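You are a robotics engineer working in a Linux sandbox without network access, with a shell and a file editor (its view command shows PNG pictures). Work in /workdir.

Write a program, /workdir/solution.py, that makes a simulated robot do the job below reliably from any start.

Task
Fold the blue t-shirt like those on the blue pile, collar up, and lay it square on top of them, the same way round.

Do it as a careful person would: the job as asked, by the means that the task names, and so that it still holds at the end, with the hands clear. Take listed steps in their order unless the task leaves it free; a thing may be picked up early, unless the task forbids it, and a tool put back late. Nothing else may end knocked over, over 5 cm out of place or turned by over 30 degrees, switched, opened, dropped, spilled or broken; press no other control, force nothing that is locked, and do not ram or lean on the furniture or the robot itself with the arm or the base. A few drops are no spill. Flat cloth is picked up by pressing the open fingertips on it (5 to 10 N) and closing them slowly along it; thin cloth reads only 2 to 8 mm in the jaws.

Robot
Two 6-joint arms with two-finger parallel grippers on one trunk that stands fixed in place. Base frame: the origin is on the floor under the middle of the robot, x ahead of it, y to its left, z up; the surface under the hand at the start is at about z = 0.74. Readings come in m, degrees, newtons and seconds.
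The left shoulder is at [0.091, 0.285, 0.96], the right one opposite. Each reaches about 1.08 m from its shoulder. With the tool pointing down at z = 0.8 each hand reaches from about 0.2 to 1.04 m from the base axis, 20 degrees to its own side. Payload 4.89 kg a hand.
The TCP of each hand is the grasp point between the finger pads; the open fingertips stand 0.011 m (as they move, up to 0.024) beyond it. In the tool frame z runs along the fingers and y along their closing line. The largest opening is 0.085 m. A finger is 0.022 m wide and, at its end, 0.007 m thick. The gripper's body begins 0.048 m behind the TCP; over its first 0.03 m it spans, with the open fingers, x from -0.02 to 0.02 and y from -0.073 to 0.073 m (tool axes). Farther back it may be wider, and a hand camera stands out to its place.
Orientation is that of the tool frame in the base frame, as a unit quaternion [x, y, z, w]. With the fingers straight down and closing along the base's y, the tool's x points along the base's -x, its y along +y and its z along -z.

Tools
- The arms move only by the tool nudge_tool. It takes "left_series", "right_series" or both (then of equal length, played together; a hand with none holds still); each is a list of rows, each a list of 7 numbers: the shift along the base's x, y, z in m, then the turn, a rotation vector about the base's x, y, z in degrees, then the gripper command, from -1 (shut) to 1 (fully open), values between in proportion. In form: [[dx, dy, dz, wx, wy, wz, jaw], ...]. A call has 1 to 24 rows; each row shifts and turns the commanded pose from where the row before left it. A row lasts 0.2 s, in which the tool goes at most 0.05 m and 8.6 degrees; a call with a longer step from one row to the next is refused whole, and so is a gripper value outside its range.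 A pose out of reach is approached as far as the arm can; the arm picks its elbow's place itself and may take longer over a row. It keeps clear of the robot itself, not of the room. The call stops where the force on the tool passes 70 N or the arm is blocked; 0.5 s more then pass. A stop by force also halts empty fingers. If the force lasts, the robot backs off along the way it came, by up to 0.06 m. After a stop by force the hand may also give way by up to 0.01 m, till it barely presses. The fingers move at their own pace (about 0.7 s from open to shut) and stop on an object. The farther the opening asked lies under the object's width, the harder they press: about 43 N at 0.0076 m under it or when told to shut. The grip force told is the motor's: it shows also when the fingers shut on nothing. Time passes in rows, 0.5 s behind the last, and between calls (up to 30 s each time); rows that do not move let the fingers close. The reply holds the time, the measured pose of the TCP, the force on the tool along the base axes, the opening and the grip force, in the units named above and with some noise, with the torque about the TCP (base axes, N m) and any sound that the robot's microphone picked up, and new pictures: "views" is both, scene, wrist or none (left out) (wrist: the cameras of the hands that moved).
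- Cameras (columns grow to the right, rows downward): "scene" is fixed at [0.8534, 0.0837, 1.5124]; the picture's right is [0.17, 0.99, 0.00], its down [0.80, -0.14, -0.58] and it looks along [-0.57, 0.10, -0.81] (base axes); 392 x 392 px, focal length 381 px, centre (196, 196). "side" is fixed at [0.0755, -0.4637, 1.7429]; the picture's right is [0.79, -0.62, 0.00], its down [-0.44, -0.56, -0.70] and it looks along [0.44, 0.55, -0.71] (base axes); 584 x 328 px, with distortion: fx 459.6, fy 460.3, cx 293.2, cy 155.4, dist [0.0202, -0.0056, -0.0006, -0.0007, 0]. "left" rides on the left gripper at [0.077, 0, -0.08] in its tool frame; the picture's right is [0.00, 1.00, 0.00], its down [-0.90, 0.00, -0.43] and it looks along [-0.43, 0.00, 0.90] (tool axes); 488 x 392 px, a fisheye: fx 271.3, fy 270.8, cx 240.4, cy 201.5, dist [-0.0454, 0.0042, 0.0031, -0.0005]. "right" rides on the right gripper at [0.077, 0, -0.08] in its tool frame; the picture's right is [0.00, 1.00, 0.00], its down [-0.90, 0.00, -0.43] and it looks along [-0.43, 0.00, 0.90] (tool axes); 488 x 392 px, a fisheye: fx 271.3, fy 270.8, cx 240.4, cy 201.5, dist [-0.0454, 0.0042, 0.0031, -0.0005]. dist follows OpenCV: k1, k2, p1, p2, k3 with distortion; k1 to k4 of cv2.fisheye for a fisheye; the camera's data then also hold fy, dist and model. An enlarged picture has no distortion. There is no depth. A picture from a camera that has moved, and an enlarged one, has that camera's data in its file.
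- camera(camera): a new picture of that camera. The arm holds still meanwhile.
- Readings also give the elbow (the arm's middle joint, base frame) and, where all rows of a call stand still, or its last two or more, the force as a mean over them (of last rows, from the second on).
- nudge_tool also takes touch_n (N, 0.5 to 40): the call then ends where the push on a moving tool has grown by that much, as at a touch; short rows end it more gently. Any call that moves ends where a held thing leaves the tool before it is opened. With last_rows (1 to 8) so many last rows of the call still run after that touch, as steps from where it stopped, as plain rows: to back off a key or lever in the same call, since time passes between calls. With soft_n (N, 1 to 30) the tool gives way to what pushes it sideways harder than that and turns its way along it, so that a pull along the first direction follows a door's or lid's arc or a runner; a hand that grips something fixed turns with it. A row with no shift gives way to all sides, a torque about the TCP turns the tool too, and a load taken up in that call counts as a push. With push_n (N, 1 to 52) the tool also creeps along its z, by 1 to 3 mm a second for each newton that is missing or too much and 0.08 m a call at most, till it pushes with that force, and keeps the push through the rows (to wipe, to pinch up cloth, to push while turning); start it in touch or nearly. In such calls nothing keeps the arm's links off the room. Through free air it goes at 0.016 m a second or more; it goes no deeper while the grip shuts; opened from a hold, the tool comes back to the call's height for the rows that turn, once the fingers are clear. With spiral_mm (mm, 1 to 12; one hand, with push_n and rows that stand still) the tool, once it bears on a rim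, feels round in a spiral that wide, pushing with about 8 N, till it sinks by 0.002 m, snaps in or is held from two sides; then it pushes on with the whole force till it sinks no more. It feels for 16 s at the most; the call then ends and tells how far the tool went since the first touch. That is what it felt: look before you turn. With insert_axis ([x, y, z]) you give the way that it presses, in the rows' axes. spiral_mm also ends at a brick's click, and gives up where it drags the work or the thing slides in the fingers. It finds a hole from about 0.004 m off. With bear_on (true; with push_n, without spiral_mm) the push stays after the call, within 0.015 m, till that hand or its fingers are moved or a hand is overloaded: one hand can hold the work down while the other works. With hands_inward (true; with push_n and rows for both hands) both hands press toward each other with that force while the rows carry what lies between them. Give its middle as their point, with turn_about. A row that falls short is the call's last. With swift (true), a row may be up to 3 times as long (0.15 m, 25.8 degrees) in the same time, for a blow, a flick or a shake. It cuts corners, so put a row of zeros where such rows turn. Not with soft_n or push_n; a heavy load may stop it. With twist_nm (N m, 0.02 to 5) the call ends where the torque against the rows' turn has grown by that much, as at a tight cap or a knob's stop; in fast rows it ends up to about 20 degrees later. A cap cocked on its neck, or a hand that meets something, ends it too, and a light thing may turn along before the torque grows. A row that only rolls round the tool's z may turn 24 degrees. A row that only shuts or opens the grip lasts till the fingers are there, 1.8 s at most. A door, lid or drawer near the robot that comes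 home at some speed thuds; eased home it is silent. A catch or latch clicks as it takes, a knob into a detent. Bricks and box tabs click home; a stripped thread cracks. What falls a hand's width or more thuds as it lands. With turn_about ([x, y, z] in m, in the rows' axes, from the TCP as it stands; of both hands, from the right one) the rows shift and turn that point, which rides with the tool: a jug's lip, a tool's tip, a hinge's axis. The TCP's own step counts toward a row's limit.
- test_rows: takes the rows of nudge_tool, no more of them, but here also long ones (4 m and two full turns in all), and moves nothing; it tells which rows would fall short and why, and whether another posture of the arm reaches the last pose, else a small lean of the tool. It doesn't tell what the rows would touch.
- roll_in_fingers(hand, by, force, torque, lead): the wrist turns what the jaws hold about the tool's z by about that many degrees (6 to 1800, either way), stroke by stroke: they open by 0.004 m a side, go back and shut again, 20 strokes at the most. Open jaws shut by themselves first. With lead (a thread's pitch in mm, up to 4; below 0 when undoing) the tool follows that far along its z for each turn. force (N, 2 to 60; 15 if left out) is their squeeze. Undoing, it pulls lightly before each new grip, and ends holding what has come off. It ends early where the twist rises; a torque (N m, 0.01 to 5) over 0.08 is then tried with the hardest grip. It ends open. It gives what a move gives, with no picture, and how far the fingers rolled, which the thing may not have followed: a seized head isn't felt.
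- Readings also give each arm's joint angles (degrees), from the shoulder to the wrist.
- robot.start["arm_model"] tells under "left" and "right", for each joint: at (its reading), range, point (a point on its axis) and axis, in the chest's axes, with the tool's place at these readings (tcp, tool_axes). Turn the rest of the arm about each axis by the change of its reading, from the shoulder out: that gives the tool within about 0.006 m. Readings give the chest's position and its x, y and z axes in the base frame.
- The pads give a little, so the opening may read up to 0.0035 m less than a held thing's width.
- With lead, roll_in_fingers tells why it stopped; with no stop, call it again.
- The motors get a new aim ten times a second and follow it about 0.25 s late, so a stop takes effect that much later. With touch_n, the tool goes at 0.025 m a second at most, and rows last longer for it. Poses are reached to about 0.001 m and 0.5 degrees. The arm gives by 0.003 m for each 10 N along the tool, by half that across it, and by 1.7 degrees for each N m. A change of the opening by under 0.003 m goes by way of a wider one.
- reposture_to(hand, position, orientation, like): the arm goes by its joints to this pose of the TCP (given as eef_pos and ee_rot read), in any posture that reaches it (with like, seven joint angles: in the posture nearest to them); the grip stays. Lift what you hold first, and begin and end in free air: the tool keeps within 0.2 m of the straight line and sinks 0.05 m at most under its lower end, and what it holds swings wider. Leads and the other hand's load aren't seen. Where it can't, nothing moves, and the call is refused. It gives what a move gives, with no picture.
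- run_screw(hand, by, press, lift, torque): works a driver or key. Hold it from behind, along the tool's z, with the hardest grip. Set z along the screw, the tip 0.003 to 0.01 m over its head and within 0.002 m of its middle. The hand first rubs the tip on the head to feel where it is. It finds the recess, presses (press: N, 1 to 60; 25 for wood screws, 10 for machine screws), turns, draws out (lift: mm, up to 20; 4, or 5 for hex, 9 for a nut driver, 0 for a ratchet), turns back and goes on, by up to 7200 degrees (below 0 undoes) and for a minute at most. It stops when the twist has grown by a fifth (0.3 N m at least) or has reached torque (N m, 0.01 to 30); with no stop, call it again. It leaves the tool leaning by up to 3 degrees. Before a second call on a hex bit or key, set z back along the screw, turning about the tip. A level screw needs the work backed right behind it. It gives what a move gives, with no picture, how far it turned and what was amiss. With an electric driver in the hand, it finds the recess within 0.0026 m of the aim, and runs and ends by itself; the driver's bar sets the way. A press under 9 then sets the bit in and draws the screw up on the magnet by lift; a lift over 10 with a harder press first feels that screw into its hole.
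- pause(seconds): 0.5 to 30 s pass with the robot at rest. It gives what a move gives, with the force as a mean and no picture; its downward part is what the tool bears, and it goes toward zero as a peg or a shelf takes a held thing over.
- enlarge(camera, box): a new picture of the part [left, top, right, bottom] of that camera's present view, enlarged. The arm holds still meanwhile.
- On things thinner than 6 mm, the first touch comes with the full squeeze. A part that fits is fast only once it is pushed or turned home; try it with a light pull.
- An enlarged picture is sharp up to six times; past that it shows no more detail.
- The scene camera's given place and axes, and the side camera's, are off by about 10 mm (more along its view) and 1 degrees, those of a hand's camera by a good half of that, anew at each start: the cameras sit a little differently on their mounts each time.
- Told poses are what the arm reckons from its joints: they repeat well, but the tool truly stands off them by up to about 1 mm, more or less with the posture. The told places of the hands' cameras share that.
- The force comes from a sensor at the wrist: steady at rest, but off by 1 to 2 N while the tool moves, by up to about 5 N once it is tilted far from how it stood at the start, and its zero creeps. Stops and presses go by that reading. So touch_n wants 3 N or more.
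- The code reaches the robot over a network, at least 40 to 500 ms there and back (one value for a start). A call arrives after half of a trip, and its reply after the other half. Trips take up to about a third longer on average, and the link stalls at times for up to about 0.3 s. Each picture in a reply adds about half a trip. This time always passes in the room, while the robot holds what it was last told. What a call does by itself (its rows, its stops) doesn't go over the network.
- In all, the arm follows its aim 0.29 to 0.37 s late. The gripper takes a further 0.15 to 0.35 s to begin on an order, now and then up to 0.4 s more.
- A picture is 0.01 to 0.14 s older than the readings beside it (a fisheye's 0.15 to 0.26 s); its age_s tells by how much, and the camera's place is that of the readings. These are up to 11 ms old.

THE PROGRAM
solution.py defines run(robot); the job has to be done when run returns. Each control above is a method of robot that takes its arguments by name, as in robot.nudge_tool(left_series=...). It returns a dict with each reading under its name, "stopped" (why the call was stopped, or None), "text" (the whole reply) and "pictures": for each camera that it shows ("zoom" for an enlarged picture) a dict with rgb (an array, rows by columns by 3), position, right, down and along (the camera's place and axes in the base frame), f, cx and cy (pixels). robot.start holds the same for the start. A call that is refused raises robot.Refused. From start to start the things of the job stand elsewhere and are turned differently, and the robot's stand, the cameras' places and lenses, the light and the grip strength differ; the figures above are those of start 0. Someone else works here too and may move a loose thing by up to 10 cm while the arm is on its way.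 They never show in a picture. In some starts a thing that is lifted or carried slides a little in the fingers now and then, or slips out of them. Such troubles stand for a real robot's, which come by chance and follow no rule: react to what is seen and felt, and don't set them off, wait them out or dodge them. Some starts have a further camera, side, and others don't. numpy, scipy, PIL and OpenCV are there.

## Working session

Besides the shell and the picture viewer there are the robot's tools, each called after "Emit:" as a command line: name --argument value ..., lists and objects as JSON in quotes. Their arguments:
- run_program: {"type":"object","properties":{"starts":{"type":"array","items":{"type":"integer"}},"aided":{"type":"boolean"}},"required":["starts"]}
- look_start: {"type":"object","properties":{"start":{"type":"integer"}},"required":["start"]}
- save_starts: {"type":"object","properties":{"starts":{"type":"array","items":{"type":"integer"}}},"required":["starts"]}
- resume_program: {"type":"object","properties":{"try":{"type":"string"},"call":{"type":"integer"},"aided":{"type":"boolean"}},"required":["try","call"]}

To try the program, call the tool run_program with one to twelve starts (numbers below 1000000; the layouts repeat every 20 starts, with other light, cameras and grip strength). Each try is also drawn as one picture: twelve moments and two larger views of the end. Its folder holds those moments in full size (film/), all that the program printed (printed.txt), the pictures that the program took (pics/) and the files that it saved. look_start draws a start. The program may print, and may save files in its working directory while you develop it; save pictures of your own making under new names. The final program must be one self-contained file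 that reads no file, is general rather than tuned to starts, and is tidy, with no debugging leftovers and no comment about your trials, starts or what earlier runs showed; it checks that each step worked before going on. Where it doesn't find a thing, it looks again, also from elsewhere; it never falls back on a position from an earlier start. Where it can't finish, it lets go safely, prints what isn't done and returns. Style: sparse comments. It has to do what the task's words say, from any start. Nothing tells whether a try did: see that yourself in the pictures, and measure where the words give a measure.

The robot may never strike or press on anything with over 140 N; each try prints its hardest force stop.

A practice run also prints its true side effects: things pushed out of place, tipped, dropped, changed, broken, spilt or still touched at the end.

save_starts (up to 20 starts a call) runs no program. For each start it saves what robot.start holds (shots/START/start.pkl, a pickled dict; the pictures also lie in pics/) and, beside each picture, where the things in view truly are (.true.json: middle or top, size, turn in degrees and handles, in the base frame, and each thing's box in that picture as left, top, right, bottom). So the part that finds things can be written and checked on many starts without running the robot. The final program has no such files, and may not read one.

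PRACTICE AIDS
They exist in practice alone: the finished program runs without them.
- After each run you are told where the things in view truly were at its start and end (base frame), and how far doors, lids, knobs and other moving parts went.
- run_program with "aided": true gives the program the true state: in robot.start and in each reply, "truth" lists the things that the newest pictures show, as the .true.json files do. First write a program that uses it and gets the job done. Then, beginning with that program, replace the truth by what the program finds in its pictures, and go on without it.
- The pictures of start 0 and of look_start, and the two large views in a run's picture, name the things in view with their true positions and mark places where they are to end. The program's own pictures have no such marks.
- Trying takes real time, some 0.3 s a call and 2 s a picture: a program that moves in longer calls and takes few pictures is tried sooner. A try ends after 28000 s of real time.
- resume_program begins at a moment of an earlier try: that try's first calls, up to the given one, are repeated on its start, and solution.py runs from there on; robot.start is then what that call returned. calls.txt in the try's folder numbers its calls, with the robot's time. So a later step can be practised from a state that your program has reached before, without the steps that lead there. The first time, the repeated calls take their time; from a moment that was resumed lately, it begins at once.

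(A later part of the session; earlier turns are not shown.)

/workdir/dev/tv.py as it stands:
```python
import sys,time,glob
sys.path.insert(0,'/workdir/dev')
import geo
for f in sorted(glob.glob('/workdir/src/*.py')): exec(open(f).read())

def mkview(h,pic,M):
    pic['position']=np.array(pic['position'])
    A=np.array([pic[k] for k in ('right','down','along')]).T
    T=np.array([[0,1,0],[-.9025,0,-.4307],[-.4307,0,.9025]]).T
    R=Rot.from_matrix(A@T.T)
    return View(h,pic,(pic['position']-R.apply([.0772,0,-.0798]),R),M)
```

```bash
cd /workdir; cat src/c_arms.py
```

```text
# ---------------------------------------------------------------- moving
# A pose is [x, y, z of the shut fingertips, yaw, lean toward +x, lean toward +y, opening].

def pose(xy, z, yaw=0.0, lean=(0.0, 0.0), gap=OPEN):
    return np.array([xy[0], xy[1], z, yaw, lean[0], lean[1], gap], float)


def changed(p, shift=(0.0, 0.0), rise=0.0, gap=None):
    return pose(p[:2] + shift, p[2] + rise, p[3], p[4:6], p[6] if gap is None else gap)


def rotation(p):
    lean = Rot.from_rotvec([-p[5], p[4], 0], degrees=True)
    return lean * Rot.from_euler("z", p[3], degrees=True) * Rot.from_quat([0, 1, 0, 0])


def posed(tip, rot, gap):
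    back = -rot.apply(UP)
    lean = heading([back[2], np.hypot(*back[:2])]) * unit(heading(back))
    yaw = -(rotation(pose([0, 0], 0, 0, lean)).inv() * rot).as_rotvec(degrees=True)[2]
    return pose(tip, tip[2], yaw, lean, gap)


def fingertip(p, toward, thickness=0.0):
    """The inner edge of the fingertip on that side, seen from the pose's point."""
    rot, half = rotation(p), max(p[6], thickness) / 2
    side = np.sign(rot.apply([0, 1, 0])[:2] @ toward)
    return rot.apply([0, side * half, np.sqrt(0.0572 ** 2 - (half - 0.006) ** 2) - 0.0572])


def on_finger(p, toward, thickness=0.0):
    """The pose that has the fingertip on that side at p's point."""
    return np.append(p[:3] - fingertip(p, toward, thickness), p[3:])


def between(a, b, count):
    return list(np.linspace(a, b, count + 1)[1:])


def arm_shape(hand, p):
    """Spheres (x, y, z, radius) along the arm in that pose, or None if it is out of reach."""
    side, tip = SIDE[hand], p[:3]
    base = np.array([0.06, 0.42 * side, 0.96])
    x, y, z = rotation(p).as_matrix().T
    wrist = tip - 0.266 * z
    radius = np.linalg.norm((wrist - base)[:2])
    if radius < 0.2:
        return None
    pan = heading(wrist - base) + side * np.degrees(np.arcsin(0.134 / radius))
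    ahead, left = np.append(unit(pan), 0), np.append(unit(pan + 90), 0)
    inward = -side * left
    link = np.cross(z, left)
    joint = wrist - 0.1 * link / np.linalg.norm(link)
    forearm = joint - 0.127 * inward
    out, rise = (forearm - base) @ ahead, forearm[2] - base[2]
    span = np.hypot(out, rise)
    if not 0.16 < span < 0.808:
        return None
    slope = np.arctan2(rise, out) + np.arccos((0.425 ** 2 + span ** 2 - 0.392 ** 2) / (2 * 0.425 * span))
    elbow = base + 0.425 * (np.cos(slope) * ahead + np.sin(slope) * UP)
    parts = [(base + 0.04 * inward, base + 0.158 * inward, 0.06), (base + 0.138 * inward, elbow + 0.138 * inward, 0.05),
             (elbow, elbow + 0.147 * inward, 0.055), (elbow, forearm, 0.04), (forearm - 0.02 * inward, joint, 0.04),
             (joint, wrist, 0.045), (wrist - 0.02 * z, tip - 0.12 * z, 0.04),
             (tip - 0.085 * z - 0.05 * y, tip - 0.085 * z + 0.05 * y, 0.022),
             (tip - 0.104 * z + 0.077 * x, tip - 0.14 * z + 0.05 * x, 0.022), (tip - 0.01 * z, tip - 0.08 * z, 0.015)]
    return np.vstack([np.linspace([*a, r], [*b, r], 9) for a, b, r in parts])


def arm_gap(a, b):
    return (np.linalg.norm(a[:, None, :3] - b[:, :3], axis=2) - a[:, 3:] - b[:, 3]).min()


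def room_gap(shape, limits):
    """Distance to the table, to its far and left ends and to the robot's stand."""
    moving = shape[18:]
    stand = np.hypot(np.maximum(moving[:, 0] - 0.17, 0), np.maximum(moving[:, 2] - 0.80, 0))
    wrist = shape[27:54, 2].min() - TABLE_Z - 0.072
    return min(wrist, (np.minimum((limits - moving[:, :2]).min(1), stand - 0.01) - moving[:, 3]).min())


class Arms:
    REST = {"left": pose([0.50, 0.28], 1.02), "right": pose([0.45, -0.18], 1.02)}

    def __init__(self, robot):
        self.robot, self.state = robot, robot.start
        self.gap = {hand: OPEN for hand in HANDS}
        self.limits = np.array([np.inf, np.inf])

    def tool(self, hand):
        return np.array(self.state[hand + "_eef_pos"]), Rot.from_quat(self.state[hand + "_ee_rot"])

    def pose(self, hand):
        tcp, rot = self.tool(hand)
        return posed(tcp + TIP * rot.apply(UP), rot, self.gap[hand])

    def opening(self, hand):
        return self.state[hand + "_finger_gap"]

    def push(self, hand):
        return self.state[hand + "_wrist_force"][2]

    def clearance(self, poses):
        """The least room that the arms have in these poses; negative if they cannot be taken."""
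        shapes = [arm_shape(hand, p) for hand, p in poses.items()]
        if any(shape is None for shape in shapes):
            return -1.0
        gaps = [room_gap(shape, self.limits) for shape in shapes]
        return min(gaps + [arm_gap(*shapes) - 0.025] if len(shapes) == 2 else gaps)

    def path_clearance(self, paths):
        return min(self.clearance(dict(zip(paths, poses))) for poses in zip(*paths.values()))

    def roomiest(self, plans, poses):
        """The first plan whose poses leave the arms room, or else the one that comes nearest to it."""
        tried = []
        for plan in plans:
            tried.append((self.path_clearance(poses(plan)), plan))
            if tried[-1][0] > 0.002:
                break
        return max(tried, key=lambda entry: entry[0])[1]

    def follow(self, paths, step=0.04, **options):
        """Runs through lists of poses, one list for each hand that moves."""
        dense = {hand: [self.pose(hand)] for hand in paths}
        for goals in zip(*paths.values()):
            deltas = [goal - dense[hand][-1] for hand, goal in zip(paths, goals)]
            count = max(max(np.linalg.norm(d[:3]) / step, np.linalg.norm(d[3:6]) / 7.0) for d in deltas)
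            for hand, goal in zip(paths, goals):
                dense[hand] += between(dense[hand][-1], goal, max(1, int(np.ceil(count))))
        rows = {hand: [self.row(a, b) for a, b in zip(poses, poses[1:])] for hand, poses in dense.items()}
        total = len(next(iter(rows.values())))
        for first in range(0, total, 24):
            self.send({hand: r[first:first + 24] for hand, r in rows.items()}, **options)
            for hand in paths:
                miss = (self.pose(hand) - dense[hand][min(first + 24, total)])[:2 if options else 3]
                if np.linalg.norm(miss) > 0.012:
                    raise Stopped(f"the {hand} hand fell short of its goal")

    @staticmethod
    def row(a, b):
        ra, rb = rotation(a), rotation(b)
        shift = b[:3] - a[:3] - TIP * (rb.apply(UP) - ra.apply(UP))
        return [*shift, *(rb * ra.inv()).as_rotvec(degrees=True), np.clip(2 * b[6] / OPEN - 1, -1, 1)]

    def send(self, rows, **options):
        series = {hand + "_series": np.array(r, float).tolist() for hand, r in rows.items()}
        self.state = self.robot.nudge_tool(**series, **options)
        self.gap.update({hand: (r[-1][6] + 1) * OPEN / 2 for hand, r in rows.items()})
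        if self.state["stopped"]:
            raise Stopped(self.state["stopped"])

    def hold(self, hands, count, **options):
        self.send({hand: [[0] * 6 + [2 * self.gap[hand] / OPEN - 1]] * count for hand in hands}, **options)

    def travel(self, goals):
        """Takes the empty hands to these poses, above all that is on the table and clear of each other."""
        now = {hand: self.pose(hand) for hand in HANDS}
        goals = {**now, **goals}

        def high(poses):
            return {hand: changed(p, rise=max(0, TABLE_Z + 0.12 - p[2])) for hand, p in poses.items()}

        a, b = high(now), high(goals)
        for via in ([], [{**a, "left": b["left"]}], [{**a, "right": b["right"]}], [self.REST],
                    [{**a, "right": self.REST["right"]}, {**b, "right": self.REST["right"]}]):
            stops = [a, *via, b]
            paths = {hand: [p for s, t in zip(stops, stops[1:]) for p in between(s[hand], t[hand], 8)] for hand in HANDS}
            if self.path_clearance(paths) > min(0, self.clearance(a), self.clearance(b)) - 0.003:
                return self.follow({hand: [stop[hand] for stop in stops + [goals]] for hand in HANDS})
        raise GiveUp("the arms have no clear way")
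```

```bash
cd /workdir; cat src/d_job.py
```

```text
# ---------------------------------------------------------------- the job

class Grip:
    """A pinch at an edge: the inner finger stays at `spot`, the outer one comes in along `out`."""

    def __init__(self, edge, out, bite, yaw, splay=0.0, margin=0.009, thickness=0.0015):
        self.out, self.gap, self.thickness = out, bite + margin, thickness
        self.spot = edge - bite * out
        self.yaw = yaw + wrap(heading(out) - 90 - yaw, 180)
        self.lean = splay * unit(self.yaw)

    def pose(self, height, share=1.0):
        """The inner fingertip is at that height, the outer one lower by the cloth's thickness."""
        gap = share * self.gap
        lean = self.lean + self.out * heading([max(gap, 0.02), self.thickness])
        return on_finger(pose(self.spot, TABLE_Z + height, self.yaw, lean, gap), -self.out, self.thickness)

    def turn_over(self, start, end, height, lean):
        """The arc that lays the pinched edge over to `end`, and the poses that leave it there."""
        span = end - start
        yaw = self.yaw + 2 * wrap(heading(span) - 90 - self.yaw, 180)
        last = pose(end, TABLE_Z + height, yaw, lean * unit(heading(span)), 0)
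        arc = between(pose(start, TABLE_Z + 0.004, self.yaw, self.lean, 0), last, 14)
        for p, t in zip(arc, np.linspace(0, 1, 15)[1:]):
            p[2] += 0.37 * np.linalg.norm(span) * np.sin(np.pi * t) ** 1.2
        free, away = on_finger(changed(last, gap=0.04), span), unit(2 * heading(span) - heading(-self.out))
        return arc, between(last, free, 3) + [free, changed(free, 0.02 * away, 0.008), changed(free, 0.03 * away, 0.05)]


def corner_grip(box, side, u, inset, thickness):
    """A pinch through all layers of folded cloth, from its side near the collar end."""
    lane = Frame(box.frame.world([u, np.polyval(box.edge(side), u) - side * inset]), box.frame.yaw + side * SLANT)
    along, across = lane.local(box.points).T
    bite = along[abs(across) < 0.014].max()
    return Grip(lane.world([bite, 0]), lane.axes[0], bite, 0, 0, 0.012, thickness)


class Job:
    def __init__(self, robot):
        self.robot, self.arms = robot, Arms(robot)
        self.mounts = {hand: np.zeros(6) for hand in HANDS}
        self.shirt = self.pile = self.pile_top = None

    def look(self, hands=HANDS):
        pictures = {hand: self.robot.camera(camera=hand)["pictures"][hand] for hand in hands}
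        return [View(hand, pic, self.arms.tool(hand), self.mounts) for hand, pic in pictures.items()]

    def survey(self):
        """Calibrates the hand cameras and finds the shirt, the pile and the table's ends."""
        flat = TABLE_Z + 0.002
        for ahead, up in ((0.0, 0.0), (0.08, 0.06), (-0.04, 0.1)):
            views = []
            for left, right in ((pose([0.42, 0.34], 1.12, 0, (8, -3)), pose([0.42, -0.12], 1.12, 0, (8, -5))),
                                (pose([0.56, 0.27], 1.04, -75), pose([0.56, -0.12], 1.04, 75)),
                                (pose([0.62, 0.22], 1.0, 0, (25, -12)), pose([0.62, -0.04], 1.0, 0, (25, -12)))):
                self.arms.travel({"left": changed(left, (ahead, 0), up), "right": changed(right, (ahead, 0), up)})
                views += self.look()
            shirt, pile = split_pile(cloth_map(views, flat))
            if shirt is None or calibrate(views, grow(shirt, 15) & ~grow(pile, 20), flat) > 0.004:
                continue
            shirt, pile = split_pile(cloth_map(views, flat))
            if shirt is None:
                continue
            self.arms.limits = table_limits(views)
            self.shirt, self.pile = Shirt(shirt), Box(pile, 0)
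            self.pile_top = surface_height(views, grow(pile, 15))
            if self.pile_top and len(self.shirt.cuffs) == 2 and self.shirt.asymmetry < 0.008:
                return self.find_pile()
        raise GiveUp("no open shirt and pile were found")

    def over_pile(self):
        for lean in (5, 12, 20, 28):
            p = pose(self.pile.frame.origin + [0.02, -0.01], self.pile_top + 0.2, 0, (18, -lean))
            if self.arms.clearance({"left": p}) > 0:
                return p
        return pose([0.45, self.arms.limits[1] - 0.2], self.pile_top + 0.24, 0, (18, -15))

    def find_pile(self):
        for _ in range(3):
            self.arms.travel({"left": self.over_pile(), "right": Arms.REST["right"]})
            views, before = self.look(["left"]), self.pile.frame
            mask = cloth_map(views, self.pile_top - 0.008)
            prints = views[0].sample(views[0].yellow, GRID, self.pile_top) > 0.5
            cores = [core for core in blobs(shrink(mask, 0.04 / CELL)) if (core & prints).any()]
            if cores:
                self.pile = Box(blobs(mask & grow(cores[0], 0.058 / CELL))[0], 0)
                if np.linalg.norm(self.pile.frame.origin - before.origin) < 0.04:
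                    return
        raise GiveUp("the pile could not be measured")

    def find_cloth(self, centre, length, height):
        """Looks from both sides at the piece of cloth that was last about `centre`."""
        z = 1.08 if length > 0.3 else 0.98
        for up in (0.0, 0.1):
            x = max(centre[0] - (0.02 if length > 0.3 else -0.02), 0.38)
            self.arms.travel({hand: pose([x, centre[1] + 0.115 * SIDE[hand]], z + up, 0, (8, 0)) for hand in HANDS})
            views = self.look()
            mask = cloth_map(views, TABLE_Z + height)
            cores = blobs(shrink(mask, 0.04 / CELL))
            places = cKDTree([centre, self.pile.frame.origin])
            own = [core for core in cores if places.query(GRID[core].mean(0))[1] == 0]
            if own:
                far = [ndimage.distance_transform_edt(~core) for core in cores if core is not own[0]]
                near = ndimage.distance_transform_edt(~own[0])
                for other in far:
                    mask &= (other > near) | (other > 0.06 / CELL)
                return next(piece for piece in blobs(mask) if (piece & own[0]).any())
        raise GiveUp("the shirt was lost from sight")

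    def press(self, hands, force):
        for _ in range(4):
            self.arms.hold(hands, 5, push_n=force)
            if all(self.arms.push(hand) > 0.6 * force for hand in hands):
                return

    def slide(self, shift):
        """Draws the open shirt over the table by its leading edge."""
        arms, way = self.arms, unit(heading(shift))
        line = GRID[self.shirt.mask].mean(0) + np.arange(0, 0.3, CELL)[:, None] * way
        spot = line[lookup(shrink(self.shirt.mask, 0.035 / CELL), line)][-1]
        down = pose(spot, TABLE_Z + 0.008, wrap(heading(shift), 180), gap=0.07)
        hand = max(HANDS, key=lambda hand: arms.clearance({**Arms.REST, hand: down}))
        arms.travel({**Arms.REST, hand: down})
        self.press([hand], 3.5)
        arms.follow({hand: [changed(arms.pose(hand), shift)]}, 0.01, push_n=3.5)
        arms.follow({hand: [changed(arms.pose(hand), rise=0.05)]}, 0.02)

    def make_room(self):
        """Slides the shirt away from the robot's stand and from the pile if the fingers need the space."""
        shirt = self.shirt
        near = GRID[shirt.mask][:, 0].min()
        shift = np.array([0.26 - near if near < 0.23 else 0.0, 0.0])
        gap = np.linalg.norm(self.pile.points - shirt.frame.world(shirt.cuffs[1][0]) - shift, axis=1).min()
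        shift[1] = gap - 0.05 if gap < 0.035 else 0.0
        if shift.any():
            self.slide(shift)
            self.shirt = Shirt(self.find_cloth(GRID[shirt.mask].mean(0) + shift, shirt.length, 0.002))

    def pinch(self, grips):
        arms, paths = self.arms, {}
        arms.follow({hand: [grip.pose(0.009 + grip.thickness)] for hand, grip in grips.items()})
        self.press(grips, 6.5)
        for hand, grip in grips.items():
            height = arms.pose(hand)[2] - grip.pose(0)[2]
            paths[hand] = [grip.pose(height, share / 6) for share in (5, 4, 3, 2, 1, 0, 0)]
        arms.follow(paths, push_n=6.5)

    def lay_over(self, plans):
        """Pinches, turns over and lets go, by the first plan for which the arms have room."""
        arms = self.arms

        def poses(plan):
            return {hand: [grip.pose(0.12), grip.pose(0.0)] + arc[1::2] + leave[-2:]
                    for hand, (grip, arc, leave) in plan.items()}

        plan = arms.roomiest(plans, poses)
        grips, arcs, leaves = (dict(zip(plan, part)) for part in zip(*plan.values()))
        arms.travel({**Arms.REST, **{hand: grip.pose(0.07) for hand, grip in grips.items()}})
        self.pinch(grips)
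        arms.follow(arcs)
        arms.follow(leaves, 0.02)

    def side_plans(self, side, corners):
        frame, mirror = self.shirt.frame, np.array([1, side])
        for splays, lean in product(SPLAYS, (34, 24, 14)):
            plan = {}
            for hand, (corner, out, bite, edge) in corners.items():
                grip = Grip(frame.world(corner * mirror), unit(frame.yaw + side * out), bite, 0, splays[hand])
                u, v = frame.local(grip.spot) * mirror
                end = frame.world([u, side * (2 * edge - v + 0.005)])
                plan[hand] = grip, *grip.turn_over(grip.spot, end, 0.026, lean)
            yield plan

    def fold_side(self, side):
        shirt, edge = self.shirt, self.pile.width / 2
        corners = {"left": (shirt.cuffs[side][0], 82, 0.035, edge + 0.003),
                   "right": (np.array([0, shirt.half]), 125, 0.04, edge - 0.005)}
        self.lay_over(self.side_plans(side, corners))
        return self.find_cloth(shirt.frame.world([shirt.length / 2, 0]), shirt.length, 0.004)

    def top_plans(self, strip):
        """Ways to roll the upper half over onto the lower one, low enough to keep the sleeves inside."""
        start, end = strip.frame.local(strip.points)[:, 0].max() - 0.052, -strip.length / 2 + 0.022

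        def plan(hand, lean, pull):
            side, frame = SIDE[hand], Frame(strip.frame.world([pull, 0]), strip.frame.yaw)
            grip = corner_grip(strip, side, start, 0.026, 0.003)
            v = frame.local(grip.spot)[1]
            path = [changed(grip.pose(0.008, 0), k * pull * frame.axes[0]) for k in (0.15, 0.4, 0.75, 1)]
            for a in range(20, 181, 20):
                turn = Rot.from_euler("zyz", [side * SLANT, -a, frame.yaw], degrees=True)
                tip = [*frame.world([start - 0.1 * (a / 180) ** 2, v]), TABLE_Z + 0.004 + 0.05 * unit(min(a, 90))[1]]
                path.append(posed(tip, turn * rotation(pose([0, 0], 0, -90 * side, (10 + (170 - lean) * a / 180, 0))), 0))
            last = np.array([*frame.world([end, v]), TABLE_Z + 0.02, *path[-1][3:]])
            path += between(path[-1], changed(last, 0.03 * frame.axes[0], 0.025), 6) + [last]
            away = unit(frame.yaw + side * (180 - SLANT))
            free = on_finger(changed(last, gap=0.035), away)
            return grip, path, between(last, free, 3) + [free, changed(free, 0.03 * away, 0.004), changed(free, 0.03 * away, 0.05)]

        for lean, pull in product((45, 35, 25, 15), np.arange(0, 0.17, 0.04)):
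            yield {hand: plan(hand, lean, pull) for hand in HANDS}

    def fold_top(self, strip):
        self.lay_over(self.top_plans(strip))
        return self.find_cloth(strip.frame.world([-strip.length / 4, 0]), self.pile.length, 0.012)

    def turn_packet(self, packet):
        """Spins the packet under two fingertips until its collar end faces the robot."""
        arms, centre = self.arms, packet.frame.origin
        turn = wrap(180 - packet.frame.yaw)
        start = pose(centre, TABLE_Z + 0.016, -turn / 2)
        arms.travel({"left": Arms.REST["left"], "right": start})
        self.press(["right"], 4.0)
        end = arms.pose("right")
        end[3] += turn
        arms.follow({"right": [end]}, push_n=4.0)
        arms.follow({"right": [changed(arms.pose("right"), rise=0.06)]}, 0.02)
        return self.find_cloth(centre, self.pile.length, 0.012)

    def carry_plans(self, packet):
        """Ways to lift the packet by its collar end and to lay it, folded end first, on the pile."""
        table = Frame(packet.frame.world([-packet.length / 2, 0]), packet.frame.yaw - 180)
        pile = Frame(self.pile.frame.world([-packet.length / 2, 0]), self.pile.frame.yaw)
        reach = -table.local(packet.points)[:, 0].min() - 0.062
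        high, low = self.pile_top + reach + 0.04, self.pile_top + 0.024

        def plan(hand, lean):
            side = SIDE[hand]
            v = -np.polyval(packet.edge(-side), packet.length / 2) - side * 0.036
            lane = Frame(table.world([-reach, v]), table.yaw + side * (180 - SLANT))
            along, across = lane.local(packet.points).T
            bite = along[abs(across) < 0.014].max()
            grip = Grip(lane.world([bite, 0]), lane.axes[0], bite, -side * (90 + SLANT), 0, 0.012, 0.0075)
            path = []
            for a in (*range(15, 91, 15), 90):
                turn = Rot.from_euler("zyz", [side * SLANT, a - 180, table.yaw], degrees=True)
                tip = [*table.world([-reach * unit(a)[0] ** 1.3, v + side * 0.01 * a / 90]), TABLE_Z + 0.004 + reach * unit(a)[1]]
                path.append(posed(tip, turn * rotation(pose([0, 0], 0, -90 * side, (180 - a, 0))), 0))
            path[-1][2] = high
            last = pose(pile.world([reach + 0.006, v + side * 0.017 + 0.002]), low, pile.yaw + side * (SLANT - 90), lean, 0)
            above = changed(last, -reach * pile.axes[0], high - low)
            path += between(path[-1], np.append(0.7 * path[-1][:3] + 0.3 * above[:3], above[3:]), 4)
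            path += between(path[-1], above, 3) + list(np.linspace(changed(above, rise=-0.05), last, 6))
            away = unit(pile.yaw + side * SLANT)
            free = on_finger(changed(last, rise=-0.003, gap=0.035), last[4:6])
            clear = changed(free, 0.04 * away, 0.004)
            clear[5] -= 8 * (hand == "left")
            return grip, path, between(last, free, 3) + [free, clear, changed(clear, rise=0.05)]

        for leans in product(LEANS["left"], LEANS["right"]):
            yield {hand: plan(hand, lean) for hand, lean in zip(HANDS, leans)}
```

```bash
cd /workdir; cat dev/dbg.py dev/mk.sh dev/f3.py dev/e8.py dev/e12.py dev/e13.py dev/lg.sh; grep -n "def hem_plans" -A60 dev/d_job_flipcarry.py
```

```text
import time, pickle
T0 = time.time()
def LOG(*a):
    with open("log.txt", "a") as f: print(*a, file=f)
_send = Arms.send
def send(self, rows, **o):
    try: _send(self, rows, **o)
    finally:
        l = self.state
        LOG(f"[{l['time']:.1f}|{time.time()-T0:.0f}] n{len(next(iter(rows.values())))}{'P' if 'push_n' in o else ''}", *[f"{h[0]}:{np.round(self.pose(h)[:3],3).tolist()}{np.round(self.pose(h)[3:6]).astype(int).tolist()} F{l[h+'_wrist_force'][1:]} g{l[h+'_finger_gap']*1000:.1f}/{l[h+'_grip_force']:.0f}" for h in rows], l["stopped"] or "",
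            *[x for x in l["text"].split("\n") if not x.startswith(("left_", "right_", "chest", "time", "left joints", "right joints", "truth"))])
Arms.send = send
def R3(x): return np.round(np.array(x, float), 3).tolist()
def show(b): return f"c{R3(b.frame.origin)} yaw{b.frame.yaw:.1f} L{b.length:.3f} W{b.width:.3f} taper{b.taper:.3f} fill{b.fill:.2f} over{b.overhang:.3f}"
CAMS = {}
def zoom(job, P, size=0.2, cam="scene"):
    if cam not in CAMS: CAMS[cam] = (job.robot.start.get("pictures") or {}).get(cam) or job.robot.camera(camera=cam)["pictures"][cam]
    p = CAMS[cam]; d = np.array(P) - p["position"]; H, W = p["rgb"].shape[:2]
    u, v = p["cx"] + p["f"] * (d @ p["right"]) / (d @ p["along"]), p["cy"] + p["f"] * (d @ p["down"]) / (d @ p["along"])
    r = min(max(size / 2 * p["f"] / np.linalg.norm(d), 20), H / 2 - 1)
    u = np.clip(u, r, W - r); v = np.clip(v, r, H - r)
    return job.robot.enlarge(camera=cam, box=[int(u - r), int(v - r), int(u + r), int(v + r)])
def look(self, hands=HANDS):
    out = []; seen = set()
    for hand in hands:
        r = self.robot.camera(camera=hand)
        for t in r.get("truth") or []:
            if t["name"] == "blue t-shirt" and not seen: seen.add(1); LOG("   TRUTH", {k: v for k, v in t.items() if k not in ("name", "box", "centre")})
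        out.append(View(hand, r["pictures"][hand], self.arms.tool(hand), self.mounts))
    return out
Job.look = look
def dump(job, name):
    import json
    s = job.shirt; p = job.pile
    json.dump(dict(mounts={h: m.tolist() for h, m in job.mounts.items()}, limits=job.arms.limits.tolist(), top=float(job.pile_top), shape=np.round(s.shape, 4).tolist(), frame=[*s.frame.origin, s.frame.yaw], pile=np.round(p.points, 4).tolist(), gap=job.arms.gap, t=job.arms.state["time"]), open(name + ".json", "w"))
    LOG("DUMP", name, job.arms.state["time"])
def restore(robot, d):
    job = Job(robot)
    if "left_eef_pos" not in robot.start: job.arms.state = robot.pause(seconds=0.5)
    def fill(P):
        m = np.zeros(GRID.shape[:2], np.uint8); cv2.fillPoly(m, [np.rint((np.array(P) - CORNER) / CELL).astype(np.int32)[:, ::-1].copy()], 1); return m > 0
    job.mounts.update({h: np.array(m) for h, m in d["mounts"].items()}); job.arms.limits = np.array(d["limits"]); job.pile_top = d["top"]; job.arms.gap = d["gap"]
    job.shirt = Shirt(fill(Frame(d["frame"][:2], d["frame"][2]).world(d["shape"]))); job.pile = Box(fill(d["pile"]), 0)
    return job
WATCH = []
_follow = Arms.follow
def follow(self, paths, *a, **o):
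    _follow(self, paths, *a, **o)
    for w in WATCH: w()
Arms.follow = follow
def eye(job, cams=("left", "right"), size=0.4):
    def w():
        for c in cams:
            if c in HANDS: job.look([c])
            elif c == "scene" or "side" in job.robot.start["pictures"] or "side" in CAMS: zoom(job, job.arms.pose("left")[:3] - [0, 0, 0.03], size, c)
    return w
#!/bin/bash
cd /workdir; cat src/*.py dev/dbg.py > solution.py
[ -n "$2" ] && echo "STATE = $(cat $2)" >> solution.py
cat dev/$1.py >> solution.py; python3 -m py_compile solution.py

def final(job):
    arms, P, top = job.arms, job.pile.frame, job.pile_top
    WATCH.clear()
    job.find_pile(); LOG("end", show(job.pile)); zoom(job, [*job.pile.frame.origin, 0.79], 0.35, "scene")
    arms.travel({"left": pose(P.world([0.05, -0.15]), top + 0.06, 0, (0, -60))}); job.look(["left"])

def go(job, paths, step=0.02):
    LOG("clear", R3([job.arms.clearance(dict(zip(paths, p))) for p in zip(*paths.values())]))
    job.arms.follow(paths, step)

def watched(job, plans, cuts):
    arms = job.arms
    P = lambda plan:{h:[g.pose(.12),g.pose(0)]+arc[1::2]+lv[-2:] for h,(g,arc,lv) in plan.items()}
    plan = arms.roomiest(plans, P)
    grips, arcs, leaves = (dict(zip(plan, part)) for part in zip(*plan.values()))
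    arms.travel({h: g.pose(0.07) for h, g in grips.items()})
    job.pinch(grips); eye(job, ("left", "right", "scene"))()
    WATCH.append(eye(job, ("left", "right", "scene")))
    for a, b in zip([0] + cuts, cuts + [99]):
        go(job, {h: p[a:b] for h, p in arcs.items()}, 0.03)
    WATCH.clear()
    go(job, leaves)

def run(robot):
    job = Job(robot); job.survey(); s = job.shirt
    LOG("mounts", {h: R3(m * 1000) for h, m in job.mounts.items()}, "limits", job.arms.limits, "top", job.pile_top, show(job.pile))
    job.make_room(); s = job.shirt
    LOG("shirt", R3(s.frame.origin), s.frame.yaw, s.length, s.half, s.cuffs, s.asymmetry)
    m = job.fold_side(-1)
    LOG("misfit", s.follow(m, 1), R3(s.frame.origin), s.frame.yaw, "reach", R3(s.reach(-1)), R3(s.reach(1)))
    strip = Box(job.fold_side(1), 0)
    LOG("strip", show(strip)); dump(job, "s2")
    packet = Box(job.fold_hem(strip), 0)
    LOG("packet", show(packet)); dump(job, "s3")
    WATCH.append(eye(job, ("left", "right", "scene")))
    job.take_packet(packet); dump(job, "s4")
    job.lay_on_pile(packet)
    WATCH.clear()
    job.find_pile(); LOG("end", show(job.pile))

def final(job):
    arms, P, top = job.arms, job.pile.frame, job.pile_top
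    WATCH.clear()
    job.find_pile(); LOG("end", show(job.pile)); zoom(job, [*job.pile.frame.origin, 0.79], 0.35, "scene")
    arms.travel({"left": pose(P.world([0.05, -0.15]), top + 0.06, 0, (0, -60))}); job.look(["left"])

def go(job, paths, step=0.02):
    LOG("clear", R3([job.arms.clearance(dict(zip(paths, p))) for p in zip(*paths.values())]))
    job.arms.follow(paths, step)

def watched(job, plans, cuts):
    arms = job.arms
    P = lambda plan:{h:[g.pose(.12),g.pose(0)]+arc[1::2]+lv[-2:] for h,(g,arc,lv) in plan.items()}
    plan = arms.roomiest(plans, P)
    grips, arcs, leaves = (dict(zip(plan, part)) for part in zip(*plan.values()))
    arms.travel({h: g.pose(0.07) for h, g in grips.items()})
    job.pinch(grips); eye(job, ("left", "right", "scene"))()
    WATCH.append(eye(job, ("left", "right", "scene")))
    for a, b in zip([0] + cuts, cuts + [99]):
        go(job, {h: p[a:b] for h, p in arcs.items()}, 0.03)
    WATCH.clear()
    go(job, leaves)

def run(robot):
    job = restore(robot, STATE); arms = job.arms; job.pile_top = 0.782
    m = cloth_map(job.look(), TABLE_Z + 0.012)
    packet = Box([b for b in blobs(m) if GRID[b][:, 1].mean() < 0.25][0], 180); LOG(show(packet))
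    watched(job, job.carry_plans(packet), [7, 14])
    final(job)

def final(job):
    arms, P, top = job.arms, job.pile.frame, job.pile_top
    WATCH.clear()
    job.find_pile(); LOG("end", show(job.pile)); zoom(job, [*job.pile.frame.origin, 0.79], 0.35, "scene")
    arms.travel({"left": pose(P.world([0.05, -0.15]), top + 0.06, 0, (0, -60))}); job.look(["left"])

def go(job, paths, step=0.02):
    LOG("clear", R3([job.arms.clearance(dict(zip(paths, p))) for p in zip(*paths.values())]))
    job.arms.follow(paths, step)

def watched(job, plans, cuts):
    arms = job.arms
    P = lambda plan:{h:[g.pose(.12),g.pose(0)]+arc[1::2]+lv[-2:] for h,(g,arc,lv) in plan.items()}
    plan = arms.roomiest(plans, P)
    grips, arcs, leaves = (dict(zip(plan, part)) for part in zip(*plan.values()))
    arms.travel({h: g.pose(0.07) for h, g in grips.items()})
    job.pinch(grips); eye(job, ("left", "right", "scene"))()
    WATCH.append(eye(job, ("left", "right", "scene")))
    for a, b in zip([0] + cuts, cuts + [99]):
        go(job, {h: p[a:b] for h, p in arcs.items()}, 0.03)
    WATCH.clear()
    go(job, leaves)

def run(robot):
    job = restore(robot, STATE); arms = job.arms; job.pile_top = 0.782; arms.gap = {h: 0 for h in HANDS}
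    P = job.pile.frame
    now = {h: arms.pose(h) for h in HANDS}
    def tension():
        return (arms.state["right_wrist_force"][1] - arms.state["left_wrist_force"][1]) / 2
    arms.hold(HANDS, 2); t0 = tension()
    for d in (0.004, 0.008, 0.012, 0.016, 0.02):
        to = {h: changed(now[h], d * unit(P.yaw + SIDE[h] * 90)) for h in HANDS}
        go(job, {h: [to[h]] * 3 for h in HANDS}, 0.005)
        LOG("d", d, "tension", tension() - t0, arms.state["left_wrist_force"], arms.state["right_wrist_force"])
        eye(job, ("left", "scene"), 0.25)()
        if tension() - t0 > 12: break
    paths = {}
    for hand, last in to.items():
        away = unit(P.yaw + SIDE[hand] * SLANT)
        free = on_finger(changed(last, rise=-0.003, gap=0.035), last[4:6])
        clear = changed(free, 0.035 * away, 0.004)
        clear[5] -= 8 * (hand == "left")
        paths[hand] = between(last, free, 3) + [free, clear, changed(clear, rise=0.05)]
    go(job, paths)
    final(job)
cd /workdir; d=$(ls -d runs/${1}* | tail -1); echo $d; grep -v '^clear' $d/log.txt | uniq | sed "s/'//g; s/, /,/g" | cut -c1-${2:-300}
175:    def hem_plans(self, strip):
176-        frame, bite = strip.frame, 0.03
177-        u, v = frame.local(strip.points).T
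178-        shoulder = u.max() - self.shirt.length + self.shirt.shoulder(strip.width / 2)
179-        slack = frame.world([u.min(), 0])[0] - 0.25
180-        for lean, pull, splay in product((32, 22, 12), (slack, slack + 0.04, slack - 0.04), (3, 6)):
181-            plan, back = {}, -max(pull, 0) * frame.axes[0]
182-            for hand, side in SIDE.items():
183-                across = np.polyval(strip.edge(side), u.min()) - side * 0.02
184-                hem = u[abs(v - across) < 0.011].min()
185-                grip = Grip(frame.world([hem, across]), -frame.axes[0], bite, -90 * side, -splay, 0.012)
186-                end = frame.world([shoulder - 0.01, across])
187-                arc, leave = grip.turn_over(grip.spot + back, end + back, 0.034, lean)
188-                drag = [pose(grip.spot + k * back, TABLE_Z + 0.01, grip.yaw, grip.lean, 0) for k in (0.15, 0.4, 0.75, 1)]
189-                plan[hand] = grip, drag + arc, leave
190-            yield plan
191-
192-    def fold_hem(self, strip):
193-        self.lay_over(self.hem_plans(strip))
194-        centre = (self.arms.pose("left") + self.arms.pose("right"))[:2] / 2 - 0.1 * strip.frame.axes[0]
195-        return self.find_cloth(centre, self.pile.length, 0.012)
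196-
197-    def turn_packet(self, packet):
198-        """Spins the packet under two fingertips until its collar end faces the robot."""
199-        arms, centre = self.arms, packet.frame.origin
200-        turn = wrap(180 - packet.frame.yaw)
201-        start = pose(centre, TABLE_Z + 0.016, -turn / 2)
202-        arms.travel({"left": Arms.REST["left"], "right": start})
203-        self.press(["right"], 4.0)
204-        end = arms.pose("right")
205-        end[3] += turn
206-        arms.follow({"right": [end]}, push_n=4.0)
207-        arms.follow({"right": [changed(arms.pose("right"), rise=0.06)]}, 0.02)
208-        return self.find_cloth(centre, self.pile.length, 0.012)
209-
210-    def carry_plans(self, packet):
211-        """Ways to lift the packet by its collar end and to lay it, folded end first, on the pile."""
212-        table = Frame(packet.frame.world([-packet.length / 2, 0]), packet.frame.yaw - 180)
213-        pile = Frame(self.pile.frame.world([-packet.length / 2, 0]), self.pile.frame.yaw)
214-        reach = -table.local(packet.points)[:, 0].min() - 0.055
215-        high, low = self.pile_top + reach + 0.04, self.pile_top + 0.024
216-
217-        def plan(hand, lean):
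218-            side = SIDE[hand]
219-            v = -np.polyval(packet.edge(-side), packet.length / 2) - side * 0.036
220-            lane = Frame(table.world([-reach, v]), table.yaw + side * (180 - SLANT))
221-            along, across = lane.local(packet.points).T
222-            bite = along[abs(across) < 0.014].max()
223-            grip = Grip(lane.world([bite, 0]), lane.axes[0], bite, -side * (90 + SLANT), 0, 0.012, 0.0075)
224-            path = []
225-            for a in (*range(15, 91, 15), 90):
226-                turn = Rot.from_euler("zyz", [side * SLANT, a - 180, table.yaw], degrees=True)
227-                tip = [*table.world([-reach * unit(a)[0] ** 1.3, v]), TABLE_Z + 0.004 + reach * unit(a)[1]]
228-                path.append(posed(tip, turn * rotation(pose([0, 0], 0, -90 * side, (180 - a, 0))), 0))
229-            path[-1][2] = high
230-            last = pose(pile.world([reach + 0.012, v + side * 0.002]), low, pile.yaw + side * (SLANT - 90), lean, 0)
231-            above = changed(last, -reach * pile.axes[0], high - low)
232-            path += between(path[-1], np.append(0.7 * path[-1][:3] + 0.3 * above[:3], above[3:]), 4)
233-            path += between(path[-1], above, 3) + list(np.linspace(changed(above, rise=-0.05), last, 6))
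234-            away = unit(pile.yaw + side * SLANT)
235-            free = on_finger(changed(last, rise=-0.003, gap=0.035), last[4:6])
```

```bash
cd /workdir; bash dev/lg.sh 022; cat runs/022*/calls.txt | tail -40 | cut -c1-150; cat dev/sheet.py dev/lay.py dev/t7.py; python3 dev/sheet.py 022 2: 4; ls runs
```

```text
runs/022_start0
   TRUTH {corners: [[0.49,0.051,0.748],[0.692,0.045,0.753],[0.71,0.206,0.763],[0.505,0.23,0.748]],top_z: 0.781,own_corners: [[0.51,0.178,0.747],[0.505,0.098,0.746],[0.582,0.188,0.755],[0.588,0.094,0.753]],lies_open: 0.27,neck: [0.489,0.142,0.742]}
c[0.598,0.132] yaw176.3 L0.221 W0.176 taper0.005 fill0.99 over0.009
[123.6|11] n24 l:[0.532,0.216,0.861][-156,-3,7] F[-1.2,-0.3] g58.5/0 r:[0.523,0.059,0.86][148,-4,-6] F[0.0,-0.1] g56.9/0 
[125.0|13] n2 l:[0.532,0.216,0.802][-156,-3,7] F[-0.8,-0.5] g58.5/0 r:[0.523,0.06,0.802][148,-4,-6] F[0.4,-0.9] g57.7/0 
[126.4|17] n2 l:[0.533,0.215,0.748][-156,-3,7] F[-1.3,0.5] g58.5/0 r:[0.523,0.059,0.748][148,-4,-6] F[-0.6,0.2] g57.7/0 
[128.5|34] n5P l:[0.533,0.214,0.74][-156,-3,7] F[0.9,4.7] g58.5/0 r:[0.524,0.06,0.74][148,-4,-6] F[-1.1,8.1] g58.5/2 
[130.9|61] n7P l:[0.544,0.191,0.746][-156,-8,19] F[0.5,4.9] g7.0/26 r:[0.535,0.078,0.746][148,-11,-18] F[-2.0,6.2] g7.4/21 
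   TRUTH {corners: [[0.476,0.089,0.749],[0.689,0.043,0.754],[0.706,0.205,0.765],[0.486,0.178,0.745]],top_z: 0.782,own_corners: [[0.512,0.163,0.746],[0.505,0.105,0.746],[0.579,0.187,0.752],[0.585,0.091,0.752]],lies_open: 0.24,neck: [0.491,0.141,0.742]}
[138.6|156] n21 l:[0.712,0.188,0.988][-93,4,62] F[-2.3,-1.5] g6.6/24 r:[0.704,0.062,0.987][86,-4,-62] F[1.4,0.7] g7.0/20 
   TRUTH {corners: [[0.663,0.065,1.024],[0.737,0.048,0.853],[0.744,0.21,0.844],[0.7,0.213,0.889]],top_z: 1.035,own_corners: [[0.702,0.151,1.016],[0.701,0.089,1.022],[0.716,0.181,0.948],[0.703,0.089,0.931]],lies_open: 0.08,neck: [0.685,0.116,1.02]}
   TRUTH {corners: [[0.663,0.065,1.023],[0.736,0.048,0.853],[0.744,0.21,0.844],[0.7,0.213,0.889]],top_z: 1.035,own_corners: [[0.702,0.151,1.016],[0.701,0.089,1.021],[0.716,0.181,0.948],[0.703,0.089,0.931]],lies_open: 0.08,neck: [0.685,0.116,1.02]}
[146.2|224] n24 l:[0.463,0.473,0.989][-25,10,-8] F[-9.1,-0.1] g6.6/26 r:[0.465,0.339,0.989][31,20,-43] F[7.4,1.0] g7.0/20 
[148.0|238] n4 l:[0.387,0.56,0.989][-25,10,-8] F[-10.3,0.2] g7.0/26 r:[0.393,0.423,0.988][31,20,-43] F[8.3,1.5] g7.0/20 
   TRUTH {corners: [[0.326,0.583,0.876],[0.354,0.413,0.937],[0.41,0.401,1.015],[0.358,0.594,0.876]],top_z: 1.02,own_corners: [[0.41,0.52,0.988],[0.424,0.454,1.001],[0.372,0.55,0.959],[0.363,0.458,0.93]],lies_open: 0.12,neck: [0.411,0.482,0.984]}
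   TRUTH {corners: [[0.321,0.583,0.878],[0.348,0.415,0.913],[0.41,0.401,1.015],[0.413,0.553,0.991]],top_z: 1.021,own_corners: [[0.41,0.52,0.988],[0.424,0.454,1.001],[0.371,0.55,0.959],[0.361,0.458,0.93]],lies_open: 0.12,neck: [0.41,0.482,0.984]}
[153.3|278] n12 l:[0.553,0.569,0.806][-25,10,-8] F[-11.4,2.1] g7.0/26 r:[0.558,0.43,0.807][31,20,-43] F[10.5,0.9] g7.0/21 
   TRUTH {corners: [[0.404,0.42,0.795],[0.576,0.408,0.833],[0.58,0.562,0.807],[0.406,0.595,0.789]],top_z: 0.837,own_corners: [[0.576,0.53,0.805],[0.591,0.459,0.818],[0.519,0.555,0.792],[0.484,0.472,0.797]],lies_open: 0.24,neck: [0.577,0.491,0.801]}
[158.2|312] n10 l:[0.579,0.625,0.857][-25,10,-16] F[-0.4,-0.3] g35.1/0 r:[0.577,0.402,0.868][30,20,-43] F[-1.4,1.9] g35.1/0 
[162.8|315] n18 l:[0.515,0.484,0.982][0,18,-5] F[-1.1,-0.3] g85.0/0 r:[0.45,-0.18,1.02][0,0,0] F[0.4,-0.7] g85.0/0 
   TRUTH {corners: [[0.416,0.609,0.795],[0.411,0.423,0.795],[0.608,0.445,0.783],[0.595,0.611,0.784]],top_z: 0.816,own_corners: [[0.59,0.547,0.797],[0.599,0.497,0.803],[0.521,0.562,0.793],[0.488,0.48,0.797]],lies_open: 0.25,neck: [0.596,0.513,0.791]}
end c[0.503,0.513] yaw2.2 L0.229 W0.209 taper-0.006 fill0.96 over0.009
[167.3|319] n11 l:[0.55,0.347,0.842][0,0,-60] F[-0.2,0.0] g85.0/0 r:[0.45,-0.18,1.021][0,0,0] F[0.0,-1.0] g85.0/0 
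   TRUTH {corners: [[0.416,0.609,0.795],[0.411,0.423,0.795],[0.608,0.445,0.783],[0.595,0.611,0.784]],top_z: 0.816,own_corners: [[0.59,0.547,0.797],[0.599,0.497,0.803],[0.521,0.562,0.793],[0.488,0.48,0.797]],lies_open: 0.25,neck: [0.596,0.513,0.791]}
39 90.6 s camera
40 91.2 s camera
41 96.0 s nudge_tool
42 98.0 s nudge_tool
43 100.0 s nudge_tool
44 102.1 s nudge_tool
45 107.9 s nudge_tool
46 109.3 s nudge_tool
47 111.0 s nudge_tool
48 115.2 s nudge_tool
49 115.6 s camera
50 116.3 s camera
51 123.6 s nudge_tool
52 125.0 s nudge_tool
53 126.4 s nudge_tool
54 128.5 s nudge_tool
55 130.9 s nudge_tool
56 131.4 s camera
57 132.0 s camera
58 132.6 s camera
59 133.2 s enlarge
60 138.6 s nudge_tool
61 139.0 s camera
62 139.6 s camera
63 140.2 s enlarge
64 146.2 s nudge_tool
65 148.0 s nudge_tool
66 148.4 s camera
67 149.0 s camera
68 149.7 s enlarge
69 153.3 s nudge_tool
70 153.7 s camera
71 154.4 s camera
72 155.0 s enlarge
73 158.2 s nudge_tool
74 162.8 s nudge_tool
75 163.2 s camera
76 163.9 s enlarge
77 167.3 s nudge_tool
78 167.8 s camera
import sys,glob,cv2,numpy as np,os
def sheet(files,out,cols=4,w=400,h=320):
    ims=[]
    for f in files:
        im=cv2.imread(f); s=min(w/im.shape[1],h/im.shape[0]); im=cv2.resize(im,None,fx=s,fy=s,interpolation=cv2.INTER_AREA if s<1 else cv2.INTER_CUBIC)
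        c=np.zeros((h,w,3),np.uint8); c[:im.shape[0],:im.shape[1]]=im[:h,:w]
        cv2.putText(c,os.path.basename(f)[:-4],(3,14),0,.5,(0,0,255),1); ims.append(c)
    while len(ims)%cols: ims.append(np.zeros((h,w,3),np.uint8))
    cv2.imwrite(out,np.vstack([np.hstack(ims[i:i+cols]) for i in range(0,len(ims),cols)]))
if __name__=='__main__':
    d=sorted(glob.glob('/workdir/runs/*'))[-1] if len(sys.argv)<2 or sys.argv[1]=='-' else glob.glob(f'/workdir/runs/{sys.argv[1]}*')[0]
    fs=[f for f in sorted(glob.glob(d+'/pics/*.png')) if not os.path.basename(f).startswith('000')]
    if len(sys.argv)>2: fs=eval('fs['+sys.argv[2]+']')
    cols=int(sys.argv[3]) if len(sys.argv)>3 else 4
    print(d,len(fs)); sheet(fs,'/workdir/my/s.png',cols,1440//cols,int(1440//cols*.8))
import json,glob,numpy as np
L={}
for n in range(20):
    T={}
    for f in glob.glob(f'/workdir/shots/{n}/pics/*.true.json'):
        d=json.load(open(f)); d=d if isinstance(d,list) else d.get('things',d)
        for t in d:
            k=t['name']+(str(t['centre'][2]) if 'folded blue' in t['name'] else ''); T[k]=t
    s=T['blue t-shirt']; c=np.array(s['own_corners'])[:,:2]; hem=c[:2].mean(0); d=c[1]-c[0]; yaw=np.degrees(np.arctan2(-d[0],d[1]))
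    ps=sorted([t for k,t in T.items() if 'folded blue' in k],key=lambda t:-t['centre'][2]); p=ps[0]; tr=T.get('white order tray')
    L[n]=dict(hem=hem,yaw=yaw,pile=np.array(p['centre'][:2]),pyaw=p['yaw']+90,tray=np.array(tr['centre'][:2]),tsize=tr['size'],tips=c[2:],ps=ps)
def boxdist(P,c,yaw,l,w):
    a=np.radians(yaw); q=(P-c)@np.array([[np.cos(a),-np.sin(a)],[np.sin(a),np.cos(a)]]); return np.linalg.norm(np.maximum(abs(q)-[l/2,w/2],0))
if __name__=='__main__':
    for n,l in L.items():
        print(n,l['pyaw'],len(l['ps']),'tip-pile %.3f'%min(boxdist(l['tips'][0],np.array(p['centre'][:2]),p['yaw']+90,.229,.189) for p in l['ps']),'tip-tray %.3f'%boxdist(l['tips'][1],l['tray'],0,l['tsize'][1],l['tsize'][0]), 'dy pile-shirt %.3f'%(l['pile'][1]-l['hem'][1]-0.3*np.sin(np.radians(l['yaw']))))
exec(open('/workdir/dev/tv.py').read())
from lay import L
import json
class R: start={}
def fill(P):
    m = np.zeros(GRID.shape[:2], np.uint8); cv2.fillPoly(m, [np.rint((np.array(P) - CORNER) / CELL).astype(np.int32)[:, ::-1].copy()], 1); return m > 0
sh=np.array([[-.107,-.088],[.093,-.088],[.113,-.05],[.1,0],[.113,.05],[.093,.088],[-.107,.088]])
for n,l in L.items():
    job=Job(R); arms=job.arms
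    arms.limits=np.array([l['tray'][0]+.48,.59 if l['tray'][1]<-.36 else .64 if l['tray'][1]<-.3 else .71 if n==1 else .69])
    job.pile=Box(fill(Frame(l['pile'],l['pyaw']).world(sh)),0); job.pile_top=.782
    packet=Box(fill(Frame([.595,l['hem'][1]+.3*np.sin(np.radians(l['yaw']))],180).world(sh)),180)
    P=lambda plan:{h:[g.pose(.12),g.pose(0)]+arc[1::2]+lv[-2:] for h,(g,arc,lv) in plan.items()}
    plans=list(job.carry_plans(packet)); p=arms.roomiest(plans,P)
    print(n,[p[h][1][-1][4:6] for h in p],[round(1000*arms.clearance(dict(zip(p,q)))) for q in zip(*P(p).values())], arms.limits, l['pile'], l['pyaw'])
    if n==0:
        np.set_printoptions(suppress=True)
        for h in p: print(np.round(P(p)[h],2))
/workdir/runs/022_start0 16
002_start0
003_start0
004_start0
005_start0
006_start0
007_start0
008_start0
009_start0
009_start1
010_start0
010_start10
010_start12
010_start9
011_start0
012_start0
013_start0
014_start0
015_start0
016_start0
017_start0
018_start0
019_start0
020_start0
021_start0
022_start0
```

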